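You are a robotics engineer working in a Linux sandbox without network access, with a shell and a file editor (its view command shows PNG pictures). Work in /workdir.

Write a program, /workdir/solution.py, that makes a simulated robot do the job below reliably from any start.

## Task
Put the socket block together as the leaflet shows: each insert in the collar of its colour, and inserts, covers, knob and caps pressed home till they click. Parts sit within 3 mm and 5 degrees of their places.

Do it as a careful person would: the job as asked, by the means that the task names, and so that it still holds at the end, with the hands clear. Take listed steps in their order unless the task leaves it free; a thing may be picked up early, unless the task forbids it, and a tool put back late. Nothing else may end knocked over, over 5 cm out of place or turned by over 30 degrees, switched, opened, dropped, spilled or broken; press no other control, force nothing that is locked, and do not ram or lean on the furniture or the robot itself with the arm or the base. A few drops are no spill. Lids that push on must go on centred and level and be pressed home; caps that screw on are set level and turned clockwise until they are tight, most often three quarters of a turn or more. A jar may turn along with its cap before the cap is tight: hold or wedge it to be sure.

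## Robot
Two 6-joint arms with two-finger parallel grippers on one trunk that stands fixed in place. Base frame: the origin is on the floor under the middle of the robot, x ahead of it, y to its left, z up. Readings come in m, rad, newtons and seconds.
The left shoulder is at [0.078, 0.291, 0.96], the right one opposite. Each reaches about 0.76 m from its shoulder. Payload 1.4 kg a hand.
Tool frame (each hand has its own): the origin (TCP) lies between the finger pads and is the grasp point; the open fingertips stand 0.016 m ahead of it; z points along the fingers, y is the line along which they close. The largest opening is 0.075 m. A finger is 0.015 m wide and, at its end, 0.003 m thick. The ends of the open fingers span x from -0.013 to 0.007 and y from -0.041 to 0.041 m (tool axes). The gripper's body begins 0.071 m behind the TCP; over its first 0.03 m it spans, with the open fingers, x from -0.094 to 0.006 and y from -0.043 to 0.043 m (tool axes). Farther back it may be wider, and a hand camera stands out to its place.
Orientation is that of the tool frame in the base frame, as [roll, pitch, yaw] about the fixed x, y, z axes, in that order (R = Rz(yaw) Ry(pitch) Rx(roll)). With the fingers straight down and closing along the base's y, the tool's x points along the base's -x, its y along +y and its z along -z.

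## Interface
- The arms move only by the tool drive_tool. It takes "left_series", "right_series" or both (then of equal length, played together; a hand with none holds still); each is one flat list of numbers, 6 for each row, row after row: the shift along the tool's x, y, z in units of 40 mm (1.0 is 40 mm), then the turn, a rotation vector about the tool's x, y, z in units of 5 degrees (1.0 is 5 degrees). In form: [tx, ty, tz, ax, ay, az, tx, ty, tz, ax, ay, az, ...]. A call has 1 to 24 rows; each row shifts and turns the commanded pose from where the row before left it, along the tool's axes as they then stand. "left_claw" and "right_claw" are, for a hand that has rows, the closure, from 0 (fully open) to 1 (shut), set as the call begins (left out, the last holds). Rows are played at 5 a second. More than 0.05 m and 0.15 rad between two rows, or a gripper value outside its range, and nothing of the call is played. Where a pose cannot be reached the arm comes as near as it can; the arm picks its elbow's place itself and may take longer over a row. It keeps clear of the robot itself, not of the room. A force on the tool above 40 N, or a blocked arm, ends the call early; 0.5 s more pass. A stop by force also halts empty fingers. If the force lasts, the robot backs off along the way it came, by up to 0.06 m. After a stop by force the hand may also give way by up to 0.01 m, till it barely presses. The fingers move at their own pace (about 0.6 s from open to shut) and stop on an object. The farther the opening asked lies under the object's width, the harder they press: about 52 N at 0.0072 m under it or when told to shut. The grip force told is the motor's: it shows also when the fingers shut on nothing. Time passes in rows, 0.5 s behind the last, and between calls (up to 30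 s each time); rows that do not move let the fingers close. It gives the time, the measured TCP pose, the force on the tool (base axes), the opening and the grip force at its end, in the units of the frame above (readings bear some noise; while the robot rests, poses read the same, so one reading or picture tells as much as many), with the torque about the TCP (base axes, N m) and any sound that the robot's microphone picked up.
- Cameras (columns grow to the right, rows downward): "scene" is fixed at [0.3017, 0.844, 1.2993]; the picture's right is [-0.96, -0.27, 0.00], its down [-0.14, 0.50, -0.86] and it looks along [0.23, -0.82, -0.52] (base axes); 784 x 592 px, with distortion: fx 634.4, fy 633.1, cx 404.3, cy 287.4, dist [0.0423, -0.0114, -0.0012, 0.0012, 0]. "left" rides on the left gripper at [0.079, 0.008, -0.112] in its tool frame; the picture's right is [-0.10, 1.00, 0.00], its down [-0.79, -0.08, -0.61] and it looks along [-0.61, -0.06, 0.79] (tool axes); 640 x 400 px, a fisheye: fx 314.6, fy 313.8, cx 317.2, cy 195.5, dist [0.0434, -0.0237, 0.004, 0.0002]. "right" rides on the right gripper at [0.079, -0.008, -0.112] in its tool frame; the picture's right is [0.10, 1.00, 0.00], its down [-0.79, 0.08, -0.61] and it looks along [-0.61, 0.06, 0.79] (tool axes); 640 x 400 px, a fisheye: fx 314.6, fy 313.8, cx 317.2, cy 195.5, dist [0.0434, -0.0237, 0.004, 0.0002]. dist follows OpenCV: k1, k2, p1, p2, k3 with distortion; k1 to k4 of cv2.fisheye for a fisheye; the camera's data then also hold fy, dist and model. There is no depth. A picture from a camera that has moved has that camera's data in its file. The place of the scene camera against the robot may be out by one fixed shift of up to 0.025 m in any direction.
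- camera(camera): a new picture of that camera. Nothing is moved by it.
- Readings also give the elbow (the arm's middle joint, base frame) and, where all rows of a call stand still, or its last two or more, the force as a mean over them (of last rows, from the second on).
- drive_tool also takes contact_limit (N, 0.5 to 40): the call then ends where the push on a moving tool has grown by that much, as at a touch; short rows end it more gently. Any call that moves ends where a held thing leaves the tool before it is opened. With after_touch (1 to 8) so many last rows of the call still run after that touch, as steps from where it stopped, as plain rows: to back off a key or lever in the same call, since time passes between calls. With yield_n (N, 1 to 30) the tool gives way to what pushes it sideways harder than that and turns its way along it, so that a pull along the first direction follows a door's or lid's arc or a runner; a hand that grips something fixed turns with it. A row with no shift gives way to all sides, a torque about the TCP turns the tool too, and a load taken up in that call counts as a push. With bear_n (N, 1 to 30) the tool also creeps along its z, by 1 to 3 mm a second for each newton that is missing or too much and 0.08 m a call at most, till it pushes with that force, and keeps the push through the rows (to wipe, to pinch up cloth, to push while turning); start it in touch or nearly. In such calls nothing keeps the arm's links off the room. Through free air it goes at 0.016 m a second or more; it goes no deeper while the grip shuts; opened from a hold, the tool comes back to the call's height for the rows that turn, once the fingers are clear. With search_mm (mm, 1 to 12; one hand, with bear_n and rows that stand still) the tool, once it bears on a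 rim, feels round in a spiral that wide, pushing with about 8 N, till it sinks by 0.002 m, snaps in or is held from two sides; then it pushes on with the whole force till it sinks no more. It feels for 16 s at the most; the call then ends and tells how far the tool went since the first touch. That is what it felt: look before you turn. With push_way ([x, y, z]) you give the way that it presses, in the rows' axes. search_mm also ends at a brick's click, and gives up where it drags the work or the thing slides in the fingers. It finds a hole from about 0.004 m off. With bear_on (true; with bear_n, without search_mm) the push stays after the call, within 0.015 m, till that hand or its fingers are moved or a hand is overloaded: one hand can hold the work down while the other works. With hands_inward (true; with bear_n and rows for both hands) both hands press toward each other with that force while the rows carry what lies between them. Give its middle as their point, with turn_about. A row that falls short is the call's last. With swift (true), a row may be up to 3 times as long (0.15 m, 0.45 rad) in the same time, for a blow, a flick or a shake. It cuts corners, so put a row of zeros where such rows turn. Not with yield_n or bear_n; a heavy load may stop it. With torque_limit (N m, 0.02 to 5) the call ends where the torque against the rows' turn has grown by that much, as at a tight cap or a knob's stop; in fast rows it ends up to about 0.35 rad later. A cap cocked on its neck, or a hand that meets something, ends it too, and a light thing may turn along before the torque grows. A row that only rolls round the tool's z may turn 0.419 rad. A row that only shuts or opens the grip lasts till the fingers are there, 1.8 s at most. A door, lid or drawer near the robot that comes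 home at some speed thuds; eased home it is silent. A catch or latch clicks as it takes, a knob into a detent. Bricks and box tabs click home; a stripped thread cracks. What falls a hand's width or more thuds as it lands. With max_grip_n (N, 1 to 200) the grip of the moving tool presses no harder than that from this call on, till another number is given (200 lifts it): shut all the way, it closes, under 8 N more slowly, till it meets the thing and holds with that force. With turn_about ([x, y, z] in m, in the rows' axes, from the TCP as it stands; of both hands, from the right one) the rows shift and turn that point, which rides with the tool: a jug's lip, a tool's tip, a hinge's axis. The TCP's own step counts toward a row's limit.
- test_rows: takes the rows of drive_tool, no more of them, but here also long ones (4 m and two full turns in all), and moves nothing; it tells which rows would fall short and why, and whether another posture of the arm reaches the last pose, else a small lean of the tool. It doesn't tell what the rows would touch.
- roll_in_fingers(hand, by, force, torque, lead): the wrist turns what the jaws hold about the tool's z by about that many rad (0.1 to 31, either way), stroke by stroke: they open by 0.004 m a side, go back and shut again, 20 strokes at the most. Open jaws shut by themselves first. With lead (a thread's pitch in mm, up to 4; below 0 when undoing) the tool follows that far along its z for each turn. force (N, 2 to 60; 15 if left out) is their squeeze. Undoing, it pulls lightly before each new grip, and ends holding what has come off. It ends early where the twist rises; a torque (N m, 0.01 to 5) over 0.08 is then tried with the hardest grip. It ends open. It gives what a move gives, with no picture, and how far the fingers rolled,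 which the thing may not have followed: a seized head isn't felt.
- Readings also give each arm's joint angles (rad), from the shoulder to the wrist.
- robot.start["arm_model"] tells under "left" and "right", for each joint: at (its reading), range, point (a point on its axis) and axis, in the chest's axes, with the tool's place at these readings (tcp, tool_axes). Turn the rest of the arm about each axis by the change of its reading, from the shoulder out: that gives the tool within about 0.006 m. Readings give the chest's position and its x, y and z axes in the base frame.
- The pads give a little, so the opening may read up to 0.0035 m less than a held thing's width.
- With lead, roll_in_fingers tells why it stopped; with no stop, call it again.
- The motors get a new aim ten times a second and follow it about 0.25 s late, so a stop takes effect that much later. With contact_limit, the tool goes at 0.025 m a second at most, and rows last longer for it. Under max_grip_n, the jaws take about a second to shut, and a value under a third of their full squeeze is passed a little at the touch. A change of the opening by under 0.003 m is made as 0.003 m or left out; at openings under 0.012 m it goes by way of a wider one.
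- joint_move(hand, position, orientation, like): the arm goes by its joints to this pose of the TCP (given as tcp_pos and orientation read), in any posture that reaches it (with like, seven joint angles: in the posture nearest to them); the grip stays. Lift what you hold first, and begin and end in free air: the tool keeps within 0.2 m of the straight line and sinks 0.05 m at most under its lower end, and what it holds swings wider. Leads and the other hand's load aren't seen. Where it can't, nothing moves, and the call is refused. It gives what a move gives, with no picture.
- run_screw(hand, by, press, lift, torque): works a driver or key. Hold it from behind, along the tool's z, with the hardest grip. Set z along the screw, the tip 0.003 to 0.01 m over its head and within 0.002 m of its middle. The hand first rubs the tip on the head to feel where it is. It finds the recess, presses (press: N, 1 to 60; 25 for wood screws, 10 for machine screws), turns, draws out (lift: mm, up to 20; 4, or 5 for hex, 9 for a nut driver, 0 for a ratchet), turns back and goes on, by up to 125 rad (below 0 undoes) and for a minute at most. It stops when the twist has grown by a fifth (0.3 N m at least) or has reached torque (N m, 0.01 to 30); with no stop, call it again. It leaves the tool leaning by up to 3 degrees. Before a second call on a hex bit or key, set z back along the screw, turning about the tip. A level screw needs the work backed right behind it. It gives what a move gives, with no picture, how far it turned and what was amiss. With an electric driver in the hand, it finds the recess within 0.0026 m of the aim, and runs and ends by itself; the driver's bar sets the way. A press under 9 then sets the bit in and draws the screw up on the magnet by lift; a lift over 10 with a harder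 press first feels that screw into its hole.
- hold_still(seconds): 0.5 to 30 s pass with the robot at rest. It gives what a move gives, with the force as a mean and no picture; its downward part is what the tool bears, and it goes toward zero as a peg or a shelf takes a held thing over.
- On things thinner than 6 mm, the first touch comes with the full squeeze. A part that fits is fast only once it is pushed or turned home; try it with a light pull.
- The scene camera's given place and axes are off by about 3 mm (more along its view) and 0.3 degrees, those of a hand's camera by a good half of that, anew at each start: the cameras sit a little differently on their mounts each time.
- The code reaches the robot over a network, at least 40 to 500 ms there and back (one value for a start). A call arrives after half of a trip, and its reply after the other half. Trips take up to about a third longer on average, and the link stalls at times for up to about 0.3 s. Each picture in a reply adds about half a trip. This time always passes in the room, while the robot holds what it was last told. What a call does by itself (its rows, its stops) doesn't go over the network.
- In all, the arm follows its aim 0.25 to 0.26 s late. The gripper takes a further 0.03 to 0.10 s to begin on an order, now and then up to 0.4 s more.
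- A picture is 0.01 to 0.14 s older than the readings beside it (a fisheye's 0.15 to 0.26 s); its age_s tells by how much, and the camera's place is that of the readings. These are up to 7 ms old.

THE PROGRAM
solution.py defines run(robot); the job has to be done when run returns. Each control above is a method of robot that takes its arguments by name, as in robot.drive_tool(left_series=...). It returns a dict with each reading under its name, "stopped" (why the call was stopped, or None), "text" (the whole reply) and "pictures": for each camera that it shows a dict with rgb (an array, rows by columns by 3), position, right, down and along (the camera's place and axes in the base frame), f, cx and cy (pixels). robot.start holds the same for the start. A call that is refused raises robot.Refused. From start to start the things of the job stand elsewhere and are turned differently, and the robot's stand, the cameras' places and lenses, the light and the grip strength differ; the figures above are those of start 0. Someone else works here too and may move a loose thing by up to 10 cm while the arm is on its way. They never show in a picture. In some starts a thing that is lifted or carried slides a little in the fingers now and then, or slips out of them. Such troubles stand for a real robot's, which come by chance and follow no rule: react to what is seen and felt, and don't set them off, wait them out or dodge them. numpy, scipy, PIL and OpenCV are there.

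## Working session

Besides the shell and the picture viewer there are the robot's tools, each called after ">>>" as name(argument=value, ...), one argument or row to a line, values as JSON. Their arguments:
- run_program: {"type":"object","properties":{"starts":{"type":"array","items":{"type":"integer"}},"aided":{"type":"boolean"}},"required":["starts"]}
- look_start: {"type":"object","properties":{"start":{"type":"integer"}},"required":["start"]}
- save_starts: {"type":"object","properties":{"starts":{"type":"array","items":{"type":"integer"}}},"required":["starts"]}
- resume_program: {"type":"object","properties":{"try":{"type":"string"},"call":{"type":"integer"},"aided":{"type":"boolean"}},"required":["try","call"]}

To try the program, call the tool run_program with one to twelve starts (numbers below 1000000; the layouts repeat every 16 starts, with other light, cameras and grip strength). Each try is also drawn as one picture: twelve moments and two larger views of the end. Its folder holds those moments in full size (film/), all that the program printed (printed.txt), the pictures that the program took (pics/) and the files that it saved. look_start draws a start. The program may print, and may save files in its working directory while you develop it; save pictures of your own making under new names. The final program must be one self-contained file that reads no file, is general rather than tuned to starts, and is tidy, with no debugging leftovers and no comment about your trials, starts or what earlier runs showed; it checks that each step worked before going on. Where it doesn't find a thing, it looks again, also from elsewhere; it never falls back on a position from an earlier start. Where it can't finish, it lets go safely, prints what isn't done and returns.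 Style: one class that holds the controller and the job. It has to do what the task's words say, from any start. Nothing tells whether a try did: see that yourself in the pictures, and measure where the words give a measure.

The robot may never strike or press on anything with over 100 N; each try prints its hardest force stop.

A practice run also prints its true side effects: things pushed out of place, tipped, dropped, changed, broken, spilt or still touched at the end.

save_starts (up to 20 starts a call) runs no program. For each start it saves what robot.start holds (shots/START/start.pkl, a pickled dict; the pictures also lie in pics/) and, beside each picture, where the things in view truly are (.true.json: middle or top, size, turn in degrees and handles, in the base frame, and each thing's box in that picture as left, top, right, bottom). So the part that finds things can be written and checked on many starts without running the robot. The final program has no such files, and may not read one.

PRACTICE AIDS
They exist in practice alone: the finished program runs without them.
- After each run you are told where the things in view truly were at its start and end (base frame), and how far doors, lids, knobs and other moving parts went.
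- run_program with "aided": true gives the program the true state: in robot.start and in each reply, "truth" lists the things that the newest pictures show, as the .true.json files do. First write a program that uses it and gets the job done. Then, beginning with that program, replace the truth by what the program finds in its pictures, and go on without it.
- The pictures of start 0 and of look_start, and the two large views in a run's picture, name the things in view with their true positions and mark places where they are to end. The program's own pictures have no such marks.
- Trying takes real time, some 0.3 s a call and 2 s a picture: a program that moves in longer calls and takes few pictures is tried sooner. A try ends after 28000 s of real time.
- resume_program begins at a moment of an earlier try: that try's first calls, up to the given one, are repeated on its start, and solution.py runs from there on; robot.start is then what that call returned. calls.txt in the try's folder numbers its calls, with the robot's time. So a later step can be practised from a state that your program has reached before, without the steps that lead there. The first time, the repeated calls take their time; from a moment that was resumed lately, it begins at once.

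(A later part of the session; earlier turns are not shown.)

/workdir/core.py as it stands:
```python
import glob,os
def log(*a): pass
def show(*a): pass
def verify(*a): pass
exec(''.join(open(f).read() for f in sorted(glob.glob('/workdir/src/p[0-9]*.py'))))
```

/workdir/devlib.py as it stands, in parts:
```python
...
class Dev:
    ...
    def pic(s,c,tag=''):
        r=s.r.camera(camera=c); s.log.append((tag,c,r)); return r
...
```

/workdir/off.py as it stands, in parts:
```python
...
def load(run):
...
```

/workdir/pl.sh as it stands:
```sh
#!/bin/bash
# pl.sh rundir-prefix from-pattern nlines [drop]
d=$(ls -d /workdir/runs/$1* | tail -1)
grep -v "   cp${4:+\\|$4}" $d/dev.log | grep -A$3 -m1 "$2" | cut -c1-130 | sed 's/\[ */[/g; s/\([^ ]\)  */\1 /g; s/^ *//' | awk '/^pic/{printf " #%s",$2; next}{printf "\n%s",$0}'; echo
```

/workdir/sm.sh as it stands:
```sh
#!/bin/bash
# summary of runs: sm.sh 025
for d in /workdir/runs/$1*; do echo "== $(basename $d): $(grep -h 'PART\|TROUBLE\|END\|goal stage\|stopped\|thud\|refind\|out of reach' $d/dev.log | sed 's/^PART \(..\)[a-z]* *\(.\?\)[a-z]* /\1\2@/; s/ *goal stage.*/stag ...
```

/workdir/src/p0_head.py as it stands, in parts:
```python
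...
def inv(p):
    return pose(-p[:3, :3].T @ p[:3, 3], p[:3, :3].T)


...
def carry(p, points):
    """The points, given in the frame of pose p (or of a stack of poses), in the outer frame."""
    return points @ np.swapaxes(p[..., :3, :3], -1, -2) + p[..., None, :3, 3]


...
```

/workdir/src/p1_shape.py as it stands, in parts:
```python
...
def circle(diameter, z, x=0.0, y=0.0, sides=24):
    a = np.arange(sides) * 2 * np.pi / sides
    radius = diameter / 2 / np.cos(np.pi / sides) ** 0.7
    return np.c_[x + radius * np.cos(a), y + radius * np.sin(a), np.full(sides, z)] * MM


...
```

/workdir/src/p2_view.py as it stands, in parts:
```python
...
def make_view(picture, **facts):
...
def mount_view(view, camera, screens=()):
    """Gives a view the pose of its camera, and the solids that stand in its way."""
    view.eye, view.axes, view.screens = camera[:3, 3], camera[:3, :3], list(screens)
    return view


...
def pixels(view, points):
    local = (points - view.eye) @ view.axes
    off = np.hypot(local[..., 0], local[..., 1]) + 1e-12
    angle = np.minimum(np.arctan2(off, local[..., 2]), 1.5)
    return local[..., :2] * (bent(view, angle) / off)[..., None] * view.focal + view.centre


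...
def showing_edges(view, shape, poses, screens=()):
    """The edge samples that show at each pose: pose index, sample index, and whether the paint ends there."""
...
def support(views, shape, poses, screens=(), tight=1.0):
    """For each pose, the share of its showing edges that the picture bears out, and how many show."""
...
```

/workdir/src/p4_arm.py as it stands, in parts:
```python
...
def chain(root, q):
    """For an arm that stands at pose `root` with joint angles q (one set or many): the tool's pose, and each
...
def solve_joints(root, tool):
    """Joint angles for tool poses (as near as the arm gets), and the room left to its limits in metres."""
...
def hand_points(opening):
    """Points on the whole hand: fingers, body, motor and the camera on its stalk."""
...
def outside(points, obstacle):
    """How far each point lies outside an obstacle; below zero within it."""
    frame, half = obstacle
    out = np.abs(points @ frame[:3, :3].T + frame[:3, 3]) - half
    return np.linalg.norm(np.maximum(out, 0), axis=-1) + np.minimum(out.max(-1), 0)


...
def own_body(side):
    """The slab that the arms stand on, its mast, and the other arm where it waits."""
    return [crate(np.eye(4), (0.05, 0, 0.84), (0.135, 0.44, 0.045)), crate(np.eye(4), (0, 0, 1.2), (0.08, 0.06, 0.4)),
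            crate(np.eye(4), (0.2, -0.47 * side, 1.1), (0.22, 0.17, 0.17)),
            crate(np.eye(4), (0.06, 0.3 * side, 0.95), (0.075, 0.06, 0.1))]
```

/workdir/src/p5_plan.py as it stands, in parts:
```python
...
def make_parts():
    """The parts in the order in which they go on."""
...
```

>>> run_program(
  starts=[3,11,1,4],
  aided=true,
)

```text
start 3: the program ran to its end; ended at 699 s after 289 calls; force stops 0; side effects: none; picture: runs/030_start3/film.png
truly, at the start (base frame, m): wall box middle [0.642, -0.029, 0.777], turned -78.0 degrees; cover frame middle [0.493, 0.247, 0.765], turned 7.0 degrees; switch insert middle [0.48, 0.122, 0.773], turned -83.0 degrees; socket insert middle [0.345, -0.184, 0.76], turned 104.0 degrees; timer insert middle [0.386, -0.086, 0.773], turned 123.0 degrees; switch cover middle [0.395, 0.005, 0.76], turned 49.0 degrees; socket cover middle [0.361, 0.103, 0.762], turned 6.0 degrees; timer cover middle [0.536, -0.338, 0.752], turned 160.0 degrees; timer knob middle [0.438, -0.22, 0.76], turned -163.0 degrees; blanking cap middle [0.466, -0.111, 0.763], turned -8.0 degrees; blanking cap middle [0.487, -0.03, 0.763], turned -120.0 degrees; brown parts board middle [0.505, 0.039, 0.751], turned -83.0 degrees
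truly, at the end (base frame, m): wall box middle [0.639, -0.03, 0.777], turned -78.0 degrees; cover frame middle [0.533, 0.234, 0.765], turned 172.0 degrees; switch insert middle [0.624, 0.04, 0.793], turned -78.0 degrees; socket insert middle [0.639, -0.03, 0.793], turned -77.0 degrees; timer insert middle [0.654, -0.099, 0.793], turned 102.0 degrees; switch cover middle [0.394, 0.005, 0.76], turned 49.0 degrees; socket cover middle [0.361, 0.103, 0.762], turned 6.0 degrees; timer cover middle [0.536, -0.338, 0.752], turned 160.0 degrees; timer knob middle [0.437, -0.22, 0.76], turned -163.0 degrees; blanking cap middle [0.466, -0.111, 0.763], turned -8.0 degrees; blanking cap middle [0.487, -0.03, 0.763], turned -120.0 degrees; tart middle [0.616, 0.466, 0.754], turned 90.0 degrees; tart middle [0.616, 0.383, 0.754], turned 147.0 degrees; pizza box left front ear middle [0.581, 0.614, 0.741], turned to -0.0 degrees (shut 90.0, open 0.0)
truly, parts that move: pizza box left front ear turns from 90 (shut) to 0 (open) degrees: -0 at the start, -0 to -0 on the way, -0 at the end
Stopped, as no grip takes it to its place. Not put on: frame, socket cover, switch cover, timer cover, knob, cap, cap

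start 11: the program ran to its end; ended at 732 s after 339 calls; force stops 0; side effects: none; picture: runs/030_start11/film.png
truly, at the start (base frame, m): wall box middle [0.608, -0.078, 0.775], turned -87.0 degrees; cover frame middle [0.481, 0.23, 0.765], turned 0.0 degrees; switch insert middle [0.454, 0.107, 0.773], turned -90.0 degrees; socket insert middle [0.535, 0.13, 0.773], turned -37.0 degrees; timer insert middle [0.477, -0.129, 0.773], turned 30.0 degrees; switch cover middle [0.317, 0.03, 0.757], turned 99.0 degrees; socket cover middle [0.369, 0.138, 0.762], turned 170.0 degrees; timer cover middle [0.438, 0.013, 0.764], turned 89.0 degrees; timer knob middle [0.379, -0.283, 0.748], turned 26.0 degrees; blanking cap middle [0.478, -0.286, 0.751], turned 2.0 degrees; blanking cap middle [0.54, -0.286, 0.751], turned -96.0 degrees; brown parts board middle [0.47, 0.022, 0.751], turned -90.0 degrees
truly, at the end (base frame, m): wall box middle [0.613, -0.079, 0.774], turned -88.0 degrees; cover frame middle [0.487, 0.24, 0.765], turned 0.0 degrees; switch insert middle [0.614, -0.008, 0.789], turned -88.0 degrees; socket insert middle [0.616, -0.079, 0.789], turned -88.0 degrees; timer insert middle [0.618, -0.15, 0.789], turned 92.0 degrees; switch cover middle [0.316, 0.03, 0.756], turned 97.0 degrees; socket cover middle [0.369, 0.138, 0.762], turned 170.0 degrees; timer cover middle [0.437, 0.013, 0.764], turned 89.0 degrees; timer knob middle [0.379, -0.283, 0.748], turned 26.0 degrees; blanking cap middle [0.478, -0.286, 0.751], turned 2.0 degrees; blanking cap middle [0.54, -0.286, 0.751], turned -96.0 degrees; tart middle [0.566, 0.433, 0.754], turned 147.0 degrees; tart middle [0.566, 0.516, 0.754], turned 90.0 degrees; pizza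 box left front ear middle [0.531, 0.664, 0.741], turned to -0.0 degrees (shut 90.0, open 0.0); tart middle [0.65, 0.432, 0.754], turned -99.0 degrees; tart middle [0.65, 0.515, 0.754], turned -156.0 degrees
truly, parts that move: pizza box left front ear turns from 90 (shut) to 0 (open) degrees: -0 at the start, -0 to -0 on the way, -0 at the end
Stopped, as no grip takes it to its place. Not put on: frame, socket cover, switch cover, timer cover, knob, cap, cap

start 1: the program ran to its end; ended at 624 s after 254 calls; force stops 0; side effects: none; picture: runs/030_start1/film.png
truly, at the start (base frame, m): wall box middle [0.611, 0.056, 0.777], turned -89.0 degrees; cover frame middle [0.545, 0.278, 0.765], turned 1.0 degrees; switch insert middle [0.514, 0.133, 0.773], turned -68.0 degrees; socket insert middle [0.357, -0.03, 0.76], turned -106.0 degrees; timer insert middle [0.465, -0.035, 0.773], turned 115.0 degrees; switch cover middle [0.415, 0.076, 0.76], turned 48.0 degrees; socket cover middle [0.437, 0.158, 0.762], turned -89.0 degrees; timer cover middle [0.439, -0.21, 0.759], turned -135.0 degrees; timer knob middle [0.554, -0.232, 0.748], turned -115.0 degrees; blanking cap middle [0.525, -0.045, 0.763], turned -171.0 degrees; blanking cap middle [0.64, -0.154, 0.763], turned -61.0 degrees; brown parts board middle [0.536, 0.07, 0.751], turned -89.0 degrees
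truly, at the end (base frame, m): wall box middle [0.609, 0.056, 0.777], turned -89.0 degrees; cover frame middle [0.545, 0.278, 0.765], turned 1.0 degrees; switch insert middle [0.608, 0.126, 0.793], turned -89.0 degrees; socket insert middle [0.609, 0.056, 0.793], turned 91.0 degrees; timer insert middle [0.61, -0.016, 0.794], turned 91.0 degrees; switch cover middle [0.415, 0.076, 0.76], turned 48.0 degrees; socket cover middle [0.437, 0.158, 0.762], turned -89.0 degrees; timer cover middle [0.439, -0.21, 0.759], turned -135.0 degrees; timer knob middle [0.554, -0.232, 0.748], turned -115.0 degrees; blanking cap middle [0.525, -0.045, 0.763], turned -171.0 degrees; blanking cap middle [0.64, -0.154, 0.763], turned -61.0 degrees; tart middle [0.616, 0.483, 0.754], turned 147.0 degrees; tart middle [0.616, 0.566, 0.754], turned 90.0 degrees
Stopped, as it is nowhere to be seen. Not put on: timer insert, frame, socket cover, switch cover, timer cover, knob, cap, cap

start 4: the program ran to its end; ended at 1138 s after 519 calls; force stops 0; side effects: none; picture: runs/030_start4/film.png
truly, at the start (base frame, m): wall box middle [0.484, 0.095, 0.777], turned -90.0 degrees; cover frame middle [0.422, 0.318, 0.765], turned 0.0 degrees; switch insert middle [0.391, 0.405, 0.761], turned 64.0 degrees; socket insert middle [0.306, -0.187, 0.76], turned 164.0 degrees; timer insert middle [0.257, 0.29, 0.77], turned 12.0 degrees; switch cover middle [0.334, 0.117, 0.76], turned -117.0 degrees; socket cover middle [0.382, 0.215, 0.762], turned -115.0 degrees; timer cover middle [0.259, 0.008, 0.761], turned -70.0 degrees; timer knob middle [0.442, -0.166, 0.748], turned 118.0 degrees; blanking cap middle [0.234, -0.063, 0.751], turned 169.0 degrees; blanking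 cap middle [0.37, -0.026, 0.763], turned -67.0 degrees; brown parts board middle [0.41, 0.11, 0.751], turned -90.0 degrees; tart middle [0.516, 0.533, 0.754], turned 147.0 degrees
truly, at the end (base frame, m): wall box middle [0.484, 0.095, 0.777], turned -90.0 degrees; cover frame middle [0.484, 0.095, 0.802], turned -90.0 degrees; switch cover middle [0.484, 0.167, 0.814], turned -90.0 degrees; socket cover middle [0.484, 0.095, 0.817], turned -90.0 degrees; timer cover middle [0.484, 0.024, 0.818], turned 90.0 degrees; timer knob middle [0.484, 0.024, 0.829], turned 64.0 degrees; blanking cap middle [0.484, -0.034, 0.8], turned 147.0 degrees; blanking cap middle [0.484, 0.224, 0.8], turned 174.0 degrees; tart middle [0.516, 0.533, 0.754], turned 147.0 degrees; tart middle [0.516, 0.616, 0.754], turned 90.0 degrees; tart middle [0.6, 0.532, 0.754], turned -99.0 degrees; baking tray middle [0.6, 0.574, 0.744], turned 90.0 degrees; tart middle [0.6, 0.615, 0.754], turned -156.0 degrees; brown parts board middle [0.41, 0.11, 0.751], turned -90.0 degrees
```

```bash
cd /workdir; ./sm.sh 030
```

```text
== 030_start1: soi@28 swi@75 tii@111 !it does not sit in its place 139 END ['timer insert', 'frame', 'socket cover', 'switch cover', 'timer c  Stopped, as it is nowhere to be seen. Not put on: timer insert, frame, socket cover, switch cover, timer cover, knob, cap, cap
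== 030_start11: soi@28 stage swi@100 !it does not sit in its place 127 tii@139 fr@174 !it would not go in 223 !it would not go in 281 stage !no grip takes it to its place 318 !no grip takes it to its place 320 !no grip takes it to its place 322 !no grip takes it to its place 324 !no grip takes it to its place 326 !no grip takes it to its place 328 !no grip takes it to its place 330 !no grip takes it to its place 332 !no grip takes it to its place 334 !no grip takes it to its place 336 !no grip takes it to its place 338 END ['frame', 'socket cover', 'switch cover', 'timer cover', 'knob', '  Stopped, as no grip takes it to its place. Not put on: frame, socket cover, switch cover, timer cover, knob, cap, cap
== 030_start3: soi@28 stage swi@94 stage tii@149 fr@185 !it would not go in 231 stage !no grip takes it to its place 266 !no grip takes it to its place 268 !no grip takes it to its place 270 !no grip takes it to its place 272 !no grip takes it to its place 274 !no grip takes it to its place 276 !no grip takes it to its place 278 !no grip takes it to its place 280 !no grip takes it to its place 282 !no grip takes it to its place 284 !no grip takes it to its place 286 !no grip takes it to its place 288 END ['frame', 'socket cover', 'switch cover', 'timer cover', 'knob', '  Stopped, as no grip takes it to its place. Not put on: frame, socket cover, switch cover, timer cover, knob, cap, cap
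== 030_start4: soi@28 swi@66 tii@105 fr@141 soc@165 swc@202 tic@238 !it does not sit in its place 277 !it would not go in 312 kn@338 ca@371 !the fingers do not get round it 385 !it has shifted in the fingers 422 stage stage ca@484 END [] 519 1137.9  
```

```bash
cd /workdir; ./pl.sh 030_start1/../030_start1 "PART timer ins" 60 'land' 2>/dev/null | cut -c1-130 | head -5; sed -i 's/d=$(ls -d \/workdir\/runs\/$1\* | tail -1)/d=$(ls -d \/workdir\/runs\/$1* | head -1)/' pl.sh; ./pl.sh 030_start1 "PART timer ins" 60 'land' | cut -c1-150; ./pl.sh 030_start3 "PART frame" 70 'land\|truth' | cut -c1-110
```

```text
PART timer insert 139 #141
inspect 0.69 [0.0 1.8 0.7] tilt 1
truth [1.9 -1.8 1.6] tilt 1 0 yaw -1
plan timer insert 0.01 0.18 0.5

PART timer insert 111 #113
inspect 0.69 [1.8 -4.1 1.0] tilt 1
truth [2.7 -4.1 2.0] tilt 1 0 yaw 0
plan timer insert 0.05 0.23 0.66
arm right width 0.046 lean 50 fitting True
see part 0.66 [-0.2 5.9 -0.4] 1.5 #116
truth [3.2 1.0 0.6] tilt 1 0 yaw 0
see part 0.68 [-0.2 0.6 -0.3] 0.7 #118
truth [3.0 1.6 0.3] tilt 1 0 yaw 1
closed 44.9 46.0
see held 0.71 [-0.1 -0.1 0.1] [-0.0 1.1 -0.1] #122
truth [4.3 0.9 -0.1] tilt 0 0 yaw 1
goal seat 0.39 [616.6 -21.1 794.4]
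see held 0.73 [-0.1 0.0 0.1] [0.1 0.1 -0.1] #124
truth [5.1 -1.2 2.9] tilt 1 1 yaw 0
see box 0.68 [-1.6 5.2 -1.6] [0.8 0.1 0.2] #124
see held 0.68 [-0.0 0.0 0.1] [-0.0 0.3 0.0] #126
truth [4.7 2.2 2.2] tilt 1 0 yaw 1
see box 0.67 [-2.1 3.5 0.2] [0.0 0.1 0.4] #126
at [-2.2 -3.7 0.6] [-5.8 5.4 -0.1]
at [3.0 1.9 -19.0] [-1.0 0.3 -0.2]
at [0.7 -1.0 -19.5] [-0.8 0.2 -0.2]
see box 0.77 [-2.1 -0.9 -0.7] [-0.2 -0.2 -0.2] #134
see held 0.7 [0.2 0.0 -0.3] [0.0 -0.1 -0.0] #134
truth [3.5 2.2 1.9] tilt 1 0 yaw 1
seat off [-0.0 1.1 13.0] [-0.9 0.4 -0.0]
press right 20 0.3
see box 0.63 [0.8 0.3 1.2] [0.2 0.1 -0.1] #139
see part 0.47 [-2.5 0.2 -0.1] 0.8
see part 0.54 [-2.1 -0.5 0.5] 4.3 #139
truth [-0.2 1.9 4.4] tilt 4 0 yaw -1
seat off [0.7 -3.6 2.6] [-4.0 -0.6 -1.4]
TROUBLE it does not sit in its place 139 #141
inspect 0.32 [3.6 -1.7 -1.4] tilt 3
truth [3.4 0.2 3.0] tilt 3 0 yaw 2
found [('timer insert', False)]
found [('timer insert', False)]
found [('timer insert', False), ('frame', np.float64(0.68)), ('socket cover', np.float64(0.79)), ('switch cover', np.float64(0.67)
found [('timer insert', False)]
found [('timer insert', False), ('frame', np.float64(0.48)), ('socket cover', np.float64(0.78)), ('switch cover', np.float64(0.68)
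found [('timer insert', False)]
found [('timer insert', False)]
found [('timer insert', False)]
found [('timer insert', False), ('frame', np.float64(0.58)), ('socket cover', np.float64(0.77)), ('switch cover', np.float64(0.64)
found [('timer insert', False)]
found [('timer insert', False), ('frame', np.float64(0.67)), ('socket cover', np.float64(0.79)), ('switch cover', np.float64(0.67)
found [('timer insert', False)]
END ['timer insert', 'frame', 'socket cover', 'switch cover', 'timer cover', 'knob', 'cap', 'cap'] 254 623.9

PART frame 185 #188
inspect 0.7 [0.2 -3.5 5.5] tilt 1
plan frame 0.05 0.58 1.5
arm left width 0.018000000000000002 lean 55 fitting True
see part 0.89 [-2.9 1.4 3.0] 1.0 #190
see part 0.77 [0.5 -2.1 0.1] 0.2 #192
closed 16.8 18.000000000000004
see held 0.63 [0.1 -0.0 -0.3] [0.3 -0.6 -0.2] #196
goal seat 0.98 [641.8 -28.4 803.0]
see held 0.64 [-4.3 -0.0 10.9] [0.2 0.0 0.1] #199
see box 0.77 [1.8 -10.2 0.3] [-0.8 4.7 -0.3] #199
see held 0.65 [0.5 -0.0 -0.6] [0.1 0.0 0.0] #201
see box 0.83 [-0.1 0.2 -0.0] [0.1 0.1 0.0] #201
at [-0.3 1.2 -2.6] [0.3 -0.0 0.0]
at [0.0 0.8 -3.4] [0.1 0.0 -0.1]
at [-3.5 -0.4 -4.8] [-0.2 1.1 -0.0]
see box 0.74 [-0.9 -0.9 -2.9] [-0.6 1.0 -0.6] #206
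wide held 0.44 0.63
see held 0.63 [-1.1 0.0 4.5] [0.8 15.5 -0.9] #206
seat off [-3.9 2.8 0.5] [-14.6 -0.0 0.8]
wide held 0.43 0.85
see held 0.85 [14.5 -0.0 -22.6] [0.0 -8.5 -0.1] #209
see box 0.81 [1.3 0.8 3.1] [0.7 -1.9 0.3] #209
at [0.8 4.3 10.1] [1.3 -0.2 0.1]
at [1.1 4.3 9.5] [1.2 -0.2 -0.0]
at [7.2 -2.1 4.8] [0.5 -0.6 -0.9]
see box 0.84 [0.5 2.8 -2.3] [0.1 -3.1 0.5] #214
see held 0.84 [-2.1 -0.0 -2.7] [-0.0 -1.3 -0.1] #214
seat off [10.5 -1.5 14.2] [-1.3 -0.0 -1.4]
see held 0.81 [-0.8 0.0 1.4] [0.0 -0.0 0.0] #217
see box 0.79 [-0.5 -3.2 2.2] [-0.1 -1.5 -0.2] #217
at [1.4 0.1 0.3] [0.4 -0.3 -0.1]
at [1.8 0.1 -1.2] [0.3 -0.5 -0.5]
at [-1.5 -2.0 -4.9] [-0.2 1.0 -0.4]
see box 0.83 [-0.5 1.1 -1.9] [-0.1 0.7 -0.2] #222
see held 0.71 [3.0 0.0 -9.6] [0.4 2.0 -0.8] #222
seat off [-0.1 -12.2 3.0] [-1.5 -0.0 -0.1]
see held 0.75 [-5.1 -0.0 9.5] [-0.1 -0.0 0.1] #225
see box 0.78 [0.2 -0.5 1.9] [0.1 -0.4 0.4] #225
at [1.5 -0.3 -1.0] [0.2 -0.2 -0.1]
at [1.1 0.2 -1.9] [0.1 -0.2 -0.2]
at [-0.8 -1.1 -3.9] [0.1 0.8 -0.2]
see box 0.81 [-0.4 1.0 -2.5] [-0.2 1.7 -0.5] #230
see held 0.61 [4.8 -0.0 -3.4] [0.3 1.3 -0.6] #230
seat off [0.1 -7.7 -0.3] [0.5 -0.0 0.3]
TROUBLE it would not go in 231
goal seat inf [644.3 -36.7 800.9]
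see held 0.63 [-5.3 0.0 1.0] [0.4 -0.4 -0.7] #233
```

```bash
cd /workdir; cat > pv.py <<'E'
# pv.py run n n n ... : pictures with fit dots
from off import *
import glob
st,S=load(sorted(glob.glob('runs/'+sys.argv[1]+'*'))[0])
ims=[]
for a in sys.argv[2:]:
    n=int(a.rstrip('r')); s=[s for s in S if s.n==n][0]
    im=cv2.resize(s.pic['rgb'][:,:,::-1],None,fx=1.2,fy=1.2,interpolation=cv2.INTER_CUBIC); im=(255*(im/255.)**.7).astype(np.uint8)
    for e,col in zip((s.extra or []) if not a.endswith('r') else [],[(0,255,0),(255,0,255),(0,255,255),(255,255,0)]):
        for d in e['dots']:
            for u in d[::1+len(d)//400]: cv2.circle(im,(int((u[0]+.5)*4.8-2),int((u[1]+.5)*4.8-2)),3,col,-1,cv2.LINE_AA,2)
    im=im[::-1,::-1].copy(); cv2.putText(im,str(n),(5,25),0,.8,(0,0,255),2); ims.append(im)
if len(ims)%2: ims.append(ims[0]*0)
cv2.imwrite('v/s.png',np.vstack([np.hstack(ims[k:k+2]) for k in range(0,len(ims),2)]))
E
python3 pv.py 030_start3 199 206 209 222
```

```text
(no output)
```

View /workdir/v/s.png

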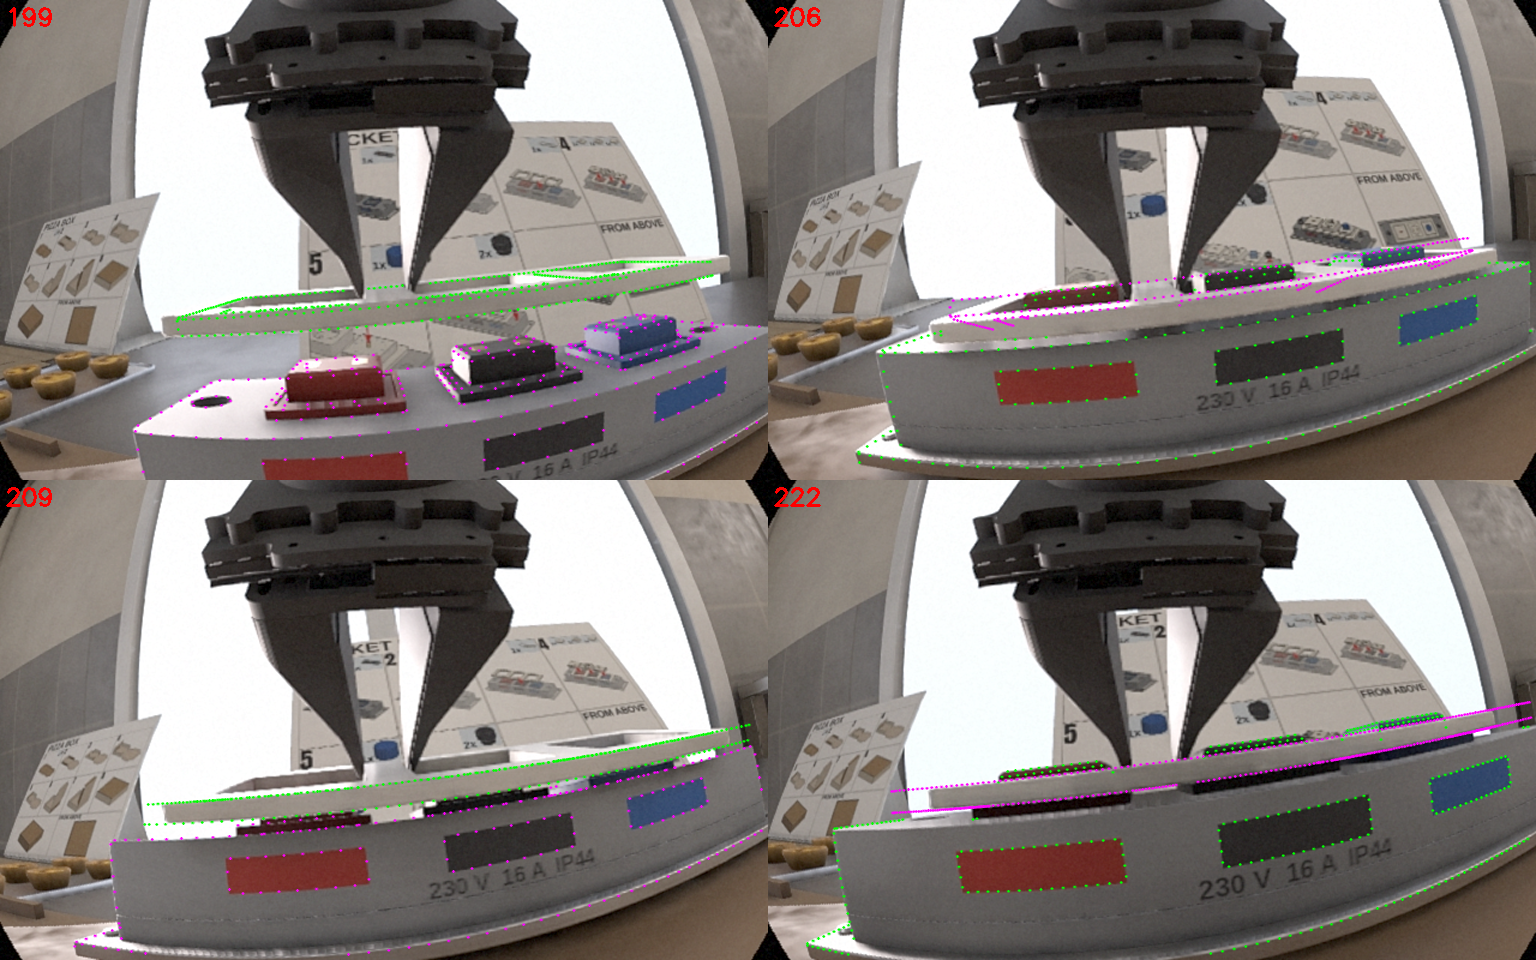

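```bash
cd /workdir; ./pl.sh 030_start11 "PART frame" 62 'land\|truth\|  at' | cut -c1-110; grep -A12 "pic 12[2-7]" runs/030_start11/dev.log | grep 'see part\|seat off\|press' | head -5;  ./pl.sh 030_start4 "PART timer cov" 75 'land\|  at\|see box' | cut -c1-110
```

```text
PART frame 174 #177
inspect 0.76 [1.0 -0.7 -0.0] tilt 1
plan frame 0.01 1.9 2.58
arm right width 0.018000000000000002 lean 55 fitting True
see part 0.75 [-4.9 2.5 4.7] 0.8 #181
see part 0.63 [1.3 -1.5 0.0] 0.2 #183
closed 16.7 18.000000000000004
see held 0.63 [-3.0 0.0 9.4] [-0.2 0.1 0.2] #189
goal seat 0.41 [611.5 -78.0 801.4]
see held 0.62 [6.7 0.0 -8.3] [0.1 3.9 -0.0] #191
see box 0.71 [0.2 -2.1 -0.5] [-0.1 -0.1 -0.6] #191
see held 0.83 [6.5 -0.0 -9.6] [-0.0 2.5 -0.0] #193
see box 0.77 [0.3 -0.3 0.2] [-0.0 0.0 0.0] #193
see box 0.82 [-1.5 1.3 -1.0] [0.0 0.8 0.3] #198
see held 0.84 [0.7 0.0 -10.2] [0.2 0.9 -0.4] #198
seat off [-0.2 -12.3 3.2] [-1.1 0.0 -0.2]
wide held 0.56 0.59
see held 0.56 [0.2 -0.0 -0.3] [-0.0 0.1 0.0] #201
see box 0.71 [1.7 -0.7 1.1] [0.1 -0.7 -0.2] #201
see box 0.8 [-2.4 2.9 -0.7] [-0.0 0.5 0.6] #206
see held 0.71 [-7.6 -0.0 4.8] [0.6 -1.8 -0.8] #206
seat off [1.3 13.8 16.9] [4.0 0.1 -1.0]
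see held 0.75 [0.2 -0.0 -0.1] [0.1 0.0 -0.1] #209
see box 0.74 [2.5 -3.2 0.6] [-0.0 -0.4 -0.6] #209
see box 0.79 [-1.7 1.4 -1.1] [-0.1 0.4 0.3] #214
see held 0.69 [-2.3 0.0 -0.2] [0.5 -0.7 -0.8] #214
seat off [-3.5 6.8 17.2] [3.4 0.1 -0.3]
see held 0.76 [0.0 0.0 -0.0] [0.0 0.1 -0.0] #217
see box 0.74 [1.8 -1.3 1.2] [0.0 -0.4 -0.3] #217
see box 0.76 [-0.4 1.0 0.1] [0.1 1.8 0.3] #222
see held 0.83 [-1.5 -0.0 0.8] [0.1 -0.4 -0.0] #222
seat off [-0.1 1.8 5.5] [2.7 0.1 -0.3]
TROUBLE it would not go in 223
goal seat inf [613.6 -78.9 801.2]
wide held 0.5 0.54
see held 0.5 [-7.4 0.0 11.6] [-0.0 -0.3 -0.1] #225 #233
inspect 0.79 [2.8 -4.7 -15.3] tilt 0
plan frame 0.01 2.05 2.76
arm right width 0.018000000000000002 lean 55 fitting True
   seat off [ 0.1  1.6 14.3] [1.7 0.6 0.6]
   press right 21 0.3
   see part 0.53 [ 2.8  0.1 -1.4] 1.1
   see part 0.6 [-7.0 -2.3  1.3] 0.4
   seat off [ 2.0 -7.3  2.6] [-0.4  0.0 -0.2]

PART timer cover 238 #240
inspect 0.6 [-2.8 -1.3 -1.8] tilt 16
truth [-1.9 -1.2 -0.7] tilt 16 16 yaw -88
plan timer cover 0.2 0.25 1.42
arm left width 0.056 lean 20 fitting True
see part 0.92 [1.5 1.0 -0.2] 1.3 #243
truth [0.2 0.4 0.0] tilt 17 16 yaw -88
see part 0.91 [0.3 -0.4 -0.3] 0.6 #245
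truth [0.6 -0.0 -0.3] tilt 16 16 yaw -88
closed 55.2 56.0
see held 0.88 [1.0 -0.1 -0.5] [-0.0 0.2 0.0] #249
truth [0.2 0.2 0.5] tilt 16 16 yaw -88
goal seat 1.23 [484.9 25.3 811.4]
see held 0.83 [-0.2 -0.1 0.4] [-0.0 0.5 0.0] #251
truth [2.0 -0.6 0.3] tilt 1 2 yaw 90 #251
see held 0.74 [0.3 0.0 -0.3] [-0.1 0.7 0.1] #253
truth [1.5 -0.6 -0.1] tilt 0 0 yaw -90 #253 #261
see held 0.81 [-1.1 -0.1 1.4] [0.1 -1.1 -0.1] #261
truth [-0.2 -2.2 -2.9] tilt 1 1 yaw 90
seat off [-2.9 0.5 7.0] [0.0 1.4 0.8]
see held 0.78 [-0.2 -0.0 0.1] [0.1 -2.5 -0.1] #264
truth [1.6 0.4 -1.8] tilt 1 2 yaw 90 #264 #272
see held 0.81 [0.1 -0.0 0.1] [0.0 2.5 -0.0] #272
truth [0.0 -2.4 -3.1] tilt 5 6 yaw -90
seat off [-3.3 0.9 5.6] [0.5 -3.1 0.5]
press left 14 0.1 #277
see part 0.42 [0.9 5.3 -1.4] 2.3
see part 0.82 [3.3 6.0 0.7] 10.4 #277
truth [3.0 -0.9 -1.2] tilt 11 11 yaw -90
seat off [-3.9 3.2 3.0] [-0.3 -10.4 0.0]
TROUBLE it does not sit in its place 277 #279
inspect 0.61 [-0.5 1.1 1.8] tilt 10
truth [2.5 0.2 0.7] tilt 10 11 yaw -90
seat off [-5.0 2.5 4.8] [-1.0 -10.1 0.2]
plan timer cover 0.2 0.23 0.39
arm left width 0.056 lean 35 fitting True
see part 0.72 [-1.5 -0.5 0.2] 1.8 #281
truth [1.0 -0.3 0.9] tilt 10 11 yaw -90
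see part 0.7 [0.3 -1.8 -1.2] 1.1 #283
truth [1.3 -2.1 -0.3] tilt 11 11 yaw -90
closed 55.2 56.0
see held 0.7 [-0.1 -0.1 -2.2] [0.3 0.5 -0.1] #288
truth [0.8 -0.6 1.4] tilt 10 11 yaw -89
goal seat 0.18 [484.7 23.1 810.6]
see held 0.73 [0.3 0.0 -0.5] [0.3 -0.1 -0.2] #290
truth [-0.5 -2.0 1.6] tilt 1 2 yaw -89 #290
see held 0.74 [0.1 -0.0 -0.1] [0.2 0.1 0.0] #292
truth [0.4 0.6 0.9] tilt 1 1 yaw -89 #292 #300
see held 0.74 [-0.8 -0.0 1.0] [0.1 -0.1 -0.0] #300
truth [0.2 -2.9 0.1] tilt 1 1 yaw -89
```

```bash
cd /workdir; ./pl.sh 030_start4 "PART cap" 80 '  at\|see box' | cut -c1-110; python3 pv.py 030_start11 186 188 193 201
```

```text
PART cap 371 #373
inspect 0.54 [1.3 -3.5 -1.1] tilt 179
truth [-1.6 2.7 -0.9] tilt 179 180 yaw 9
plan cap 0.52 1.1 3.78
arm right width 0.0235 lean 40 fitting False
see part 0.74 [-1.0 0.9 -0.1] 1.8 #376
truth [-1.8 3.0 -0.0] tilt 178 180 yaw 10
see part 0.7 [0.3 -0.9 -0.2] 1.1 #378
truth [-1.5 2.1 -0.2] tilt 178 180 yaw 10
land [0.2 0.3 -16.5]
land [1.2 1.3 -16.7]
land [2.0 0.6 -12.8]
land [2.3 0.7 -12.5]
land [2.1 0.6 -12.8]
land [2.0 0.4 -13.0]
TROUBLE the fingers do not get round it 385 #387
inspect 0.56 [-1.3 0.8 -10.0] tilt 16
truth [-2.8 2.9 -10.2] tilt 16 180 yaw 3
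plan cap 0.22 0.38 0.55
arm left width 0.0235 lean 22 fitting True
see part 0.57 [2.2 -4.2 -3.9] 2.6
see part 0.57 [2.4 -4.1 -4.1] 3.9 #390
truth [-2.2 -0.5 -2.5] tilt 13 180 yaw -29
see part 0.62 [1.7 1.0 -3.8] 7.7 #392
truth [-0.5 0.5 -6.3] tilt 5 180 yaw -29
land [-1.0 0.8 0.3]
closed 20.7 23.5
wide held 0.53 0.56
range -2.4
see held 0.53 [0.3 -0.1 0.1] [-0.0 2.4 -0.0] #396
truth [0.5 0.6 -6.7] tilt 6 180 yaw -29
goal seat 0.15 [482.7 228.7 795.7]
wide held 0.52 0.51
range -1.3
see held 0.52 [-0.2 -0.1 -0.2] [-0.0 6.5 -0.0] #398
truth [1.4 0.7 -8.0] tilt 6 174 yaw 61 #398
wide held 0.44 0.45
range 9.8
see held 0.44 [-3.5 0.3 3.5] [0.0 -3.1 0.0] #400
truth [0.8 5.8 -10.7] tilt 2 170 yaw 62 #400 #405
wide held 0.52 0.55
range 1.8
see held 0.52 [0.2 0.1 0.1] [-0.0 1.2 -0.0] #405
truth [-1.2 3.7 -11.0] tilt 0 171 yaw 61
seat off [-7.7 -1.8 -0.7] [-1.4 0.4 1.0]
gauge -10.8 [0.0 0.5 -0.9]
wide held 0.42 0.49
range -2.6
see held 0.49 [0.5 -0.1 0.3] [0.0 -10.5 0.0] #408
truth [1.1 4.8 -11.6] tilt 10 171 yaw 61 #408 #413
wide held 0.33 0.44
range -15.0
see held 0.44 [6.4 -0.3 -7.8] [0.0 7.7 0.0] #413
truth [0.6 -2.7 -3.0] tilt 6 178 yaw 60
seat off [0.1 -1.1 8.4] [-0.9 -5.7 0.3]
gauge -1.6 [0.0 0.3 -0.9]
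wide held 0.39 0.42
range 2.5
see held 0.39 [-0.9 0.1 -0.5] [-0.0 -4.8 -0.0] #416
truth [0.5 -1.2 -1.7] tilt 5 175 yaw 60 #416 #421
wide held 0.42 0.45Traceback (most recent call last):
  File "/workdir/pv.py", line 7, in <module>
    n=int(a.rstrip('r')); s=[s for s in S if s.n==n][0]
                            ~~~~~~~~~~~~~~~~~~~~~~~~^^^
IndexError: list index out of range
```

```bash
cd /workdir; cat > t37.py <<'E'
from off import *
import glob
st,S=load('runs/030_start3')
frame=make_parts()[3]
g=lambda n:[s for s in S if s.n==n][0]
e=g(196).extra[0]; hold=inv(e['tool'][0])@e['poses'][0]
ims=[]
for n in (196,199,201,206):
    s=g(n); e=s.extra[0]; v=mount_view(make_view(s.pic),e['cam']); p=e['tool'][0]@hold
    u=pixels(v,carry(p,frame.shape.points)); c=(u.min(0)+u.max(0))/2; k=3.0
    M=np.array([[-k,0,800+k*c[0]],[0,-k,130+k*c[1]]]); im=cv2.warpAffine(v.rgb[:,:,::-1],M,(1600,260),flags=cv2.INTER_CUBIC)
    h,i,_=showing_edges(v,frame.shape,p[None])
    for a in pixels(v,carry(p,frame.shape.at[i[::2]])): cv2.circle(im,tuple(((M@np.r_[a,1])*4).astype(int).tolist()),4,(0,200,0),-1,cv2.LINE_AA,2)
    ims.append(im); print(support([v],frame.shape,p))
cv2.imwrite('v/s.png',np.vstack(ims))
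E
python3 t37.py
```

```text
(array([0.63]), array([620.]))
(array([0.54]), array([620.]))
(array([0.63]), array([620.]))
(array([0.32]), array([620.]))
```

View /workdir/v/s.png

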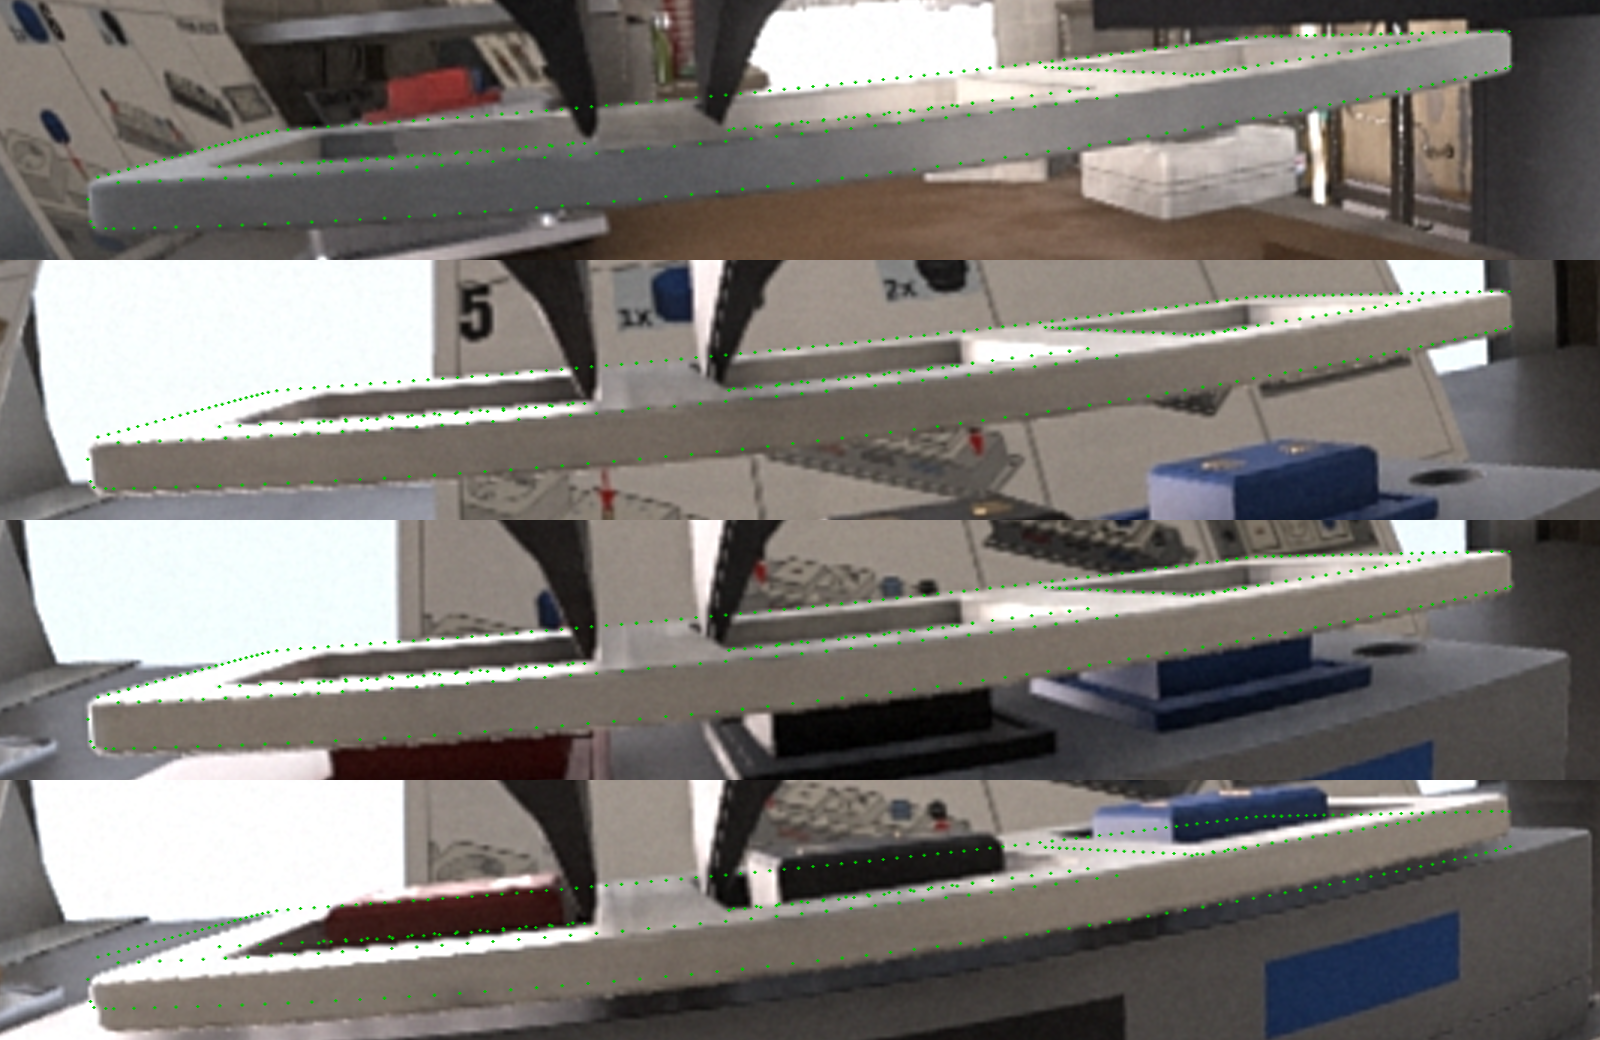

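```bash
cd /workdir; grep -n "call 3[78]" runs/030_start4/dev.log | head -5; sed -n 380,384p runs/030_start4/calls.txt | cut -c1-300; python3 pv.py 030_start4 373 378 387 392; cat > t38.py <<'E'
from off import *
import pickle
st,S=load('runs/030_start4')
s=[s for s in S if s.n==378][0]; T=s.extra[0]['tool'][1]; print(T, np.degrees(s.q))
P=carry(T,hand_points(.0415)); P[:,2]-=.018
for k,c in enumerate(own_body(-1)): d=outside(P,c); print(k,d.min(),P[d.argmin()],hand_points(.0415)[d.argmin()])
print(chain(s.root,s.q)[1], solve_joints(s.root,s.tool)[1])
E
python3 t38.py
```

```text
380 798.9 s drive_tool
381 801.0 s drive_tool
382 803.2 s drive_tool
383 805.4 s drive_tool
384 807.6 s drive_tool
[[-0.36  0.87 -0.32  0.24]
 [ 0.65  0.49  0.58 -0.06]
 [ 0.66 -0.   -0.75  0.78]
 [ 0.    0.    0.    1.  ]] [ 25.3   34.13 136.85  10.18  41.07  85.49]
0 0.02704183850156805 [ 0.21 -0.12  0.82] [ 0.01 -0.05 -0.07]
1 0.1367967019788211 [ 0.22 -0.07  0.9 ] [ 0.1  -0.02 -0.11]
2 0.35289080697316216 [ 0.25 -0.05  0.9 ] [ 0.1   0.02 -0.11]
3 0.1330243710424131 [ 0.23 -0.15  0.82] [-0.01 -0.05 -0.1 ]
[[ 0.06 -0.3   0.96]
 [ 0.08 -0.29  0.96]
 [ 0.21 -0.23  1.18]
 [ 0.3  -0.19  0.95]
 [ 0.3  -0.19  0.87]
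 [ 0.3  -0.19  0.87]] 0.08367700631073673
```

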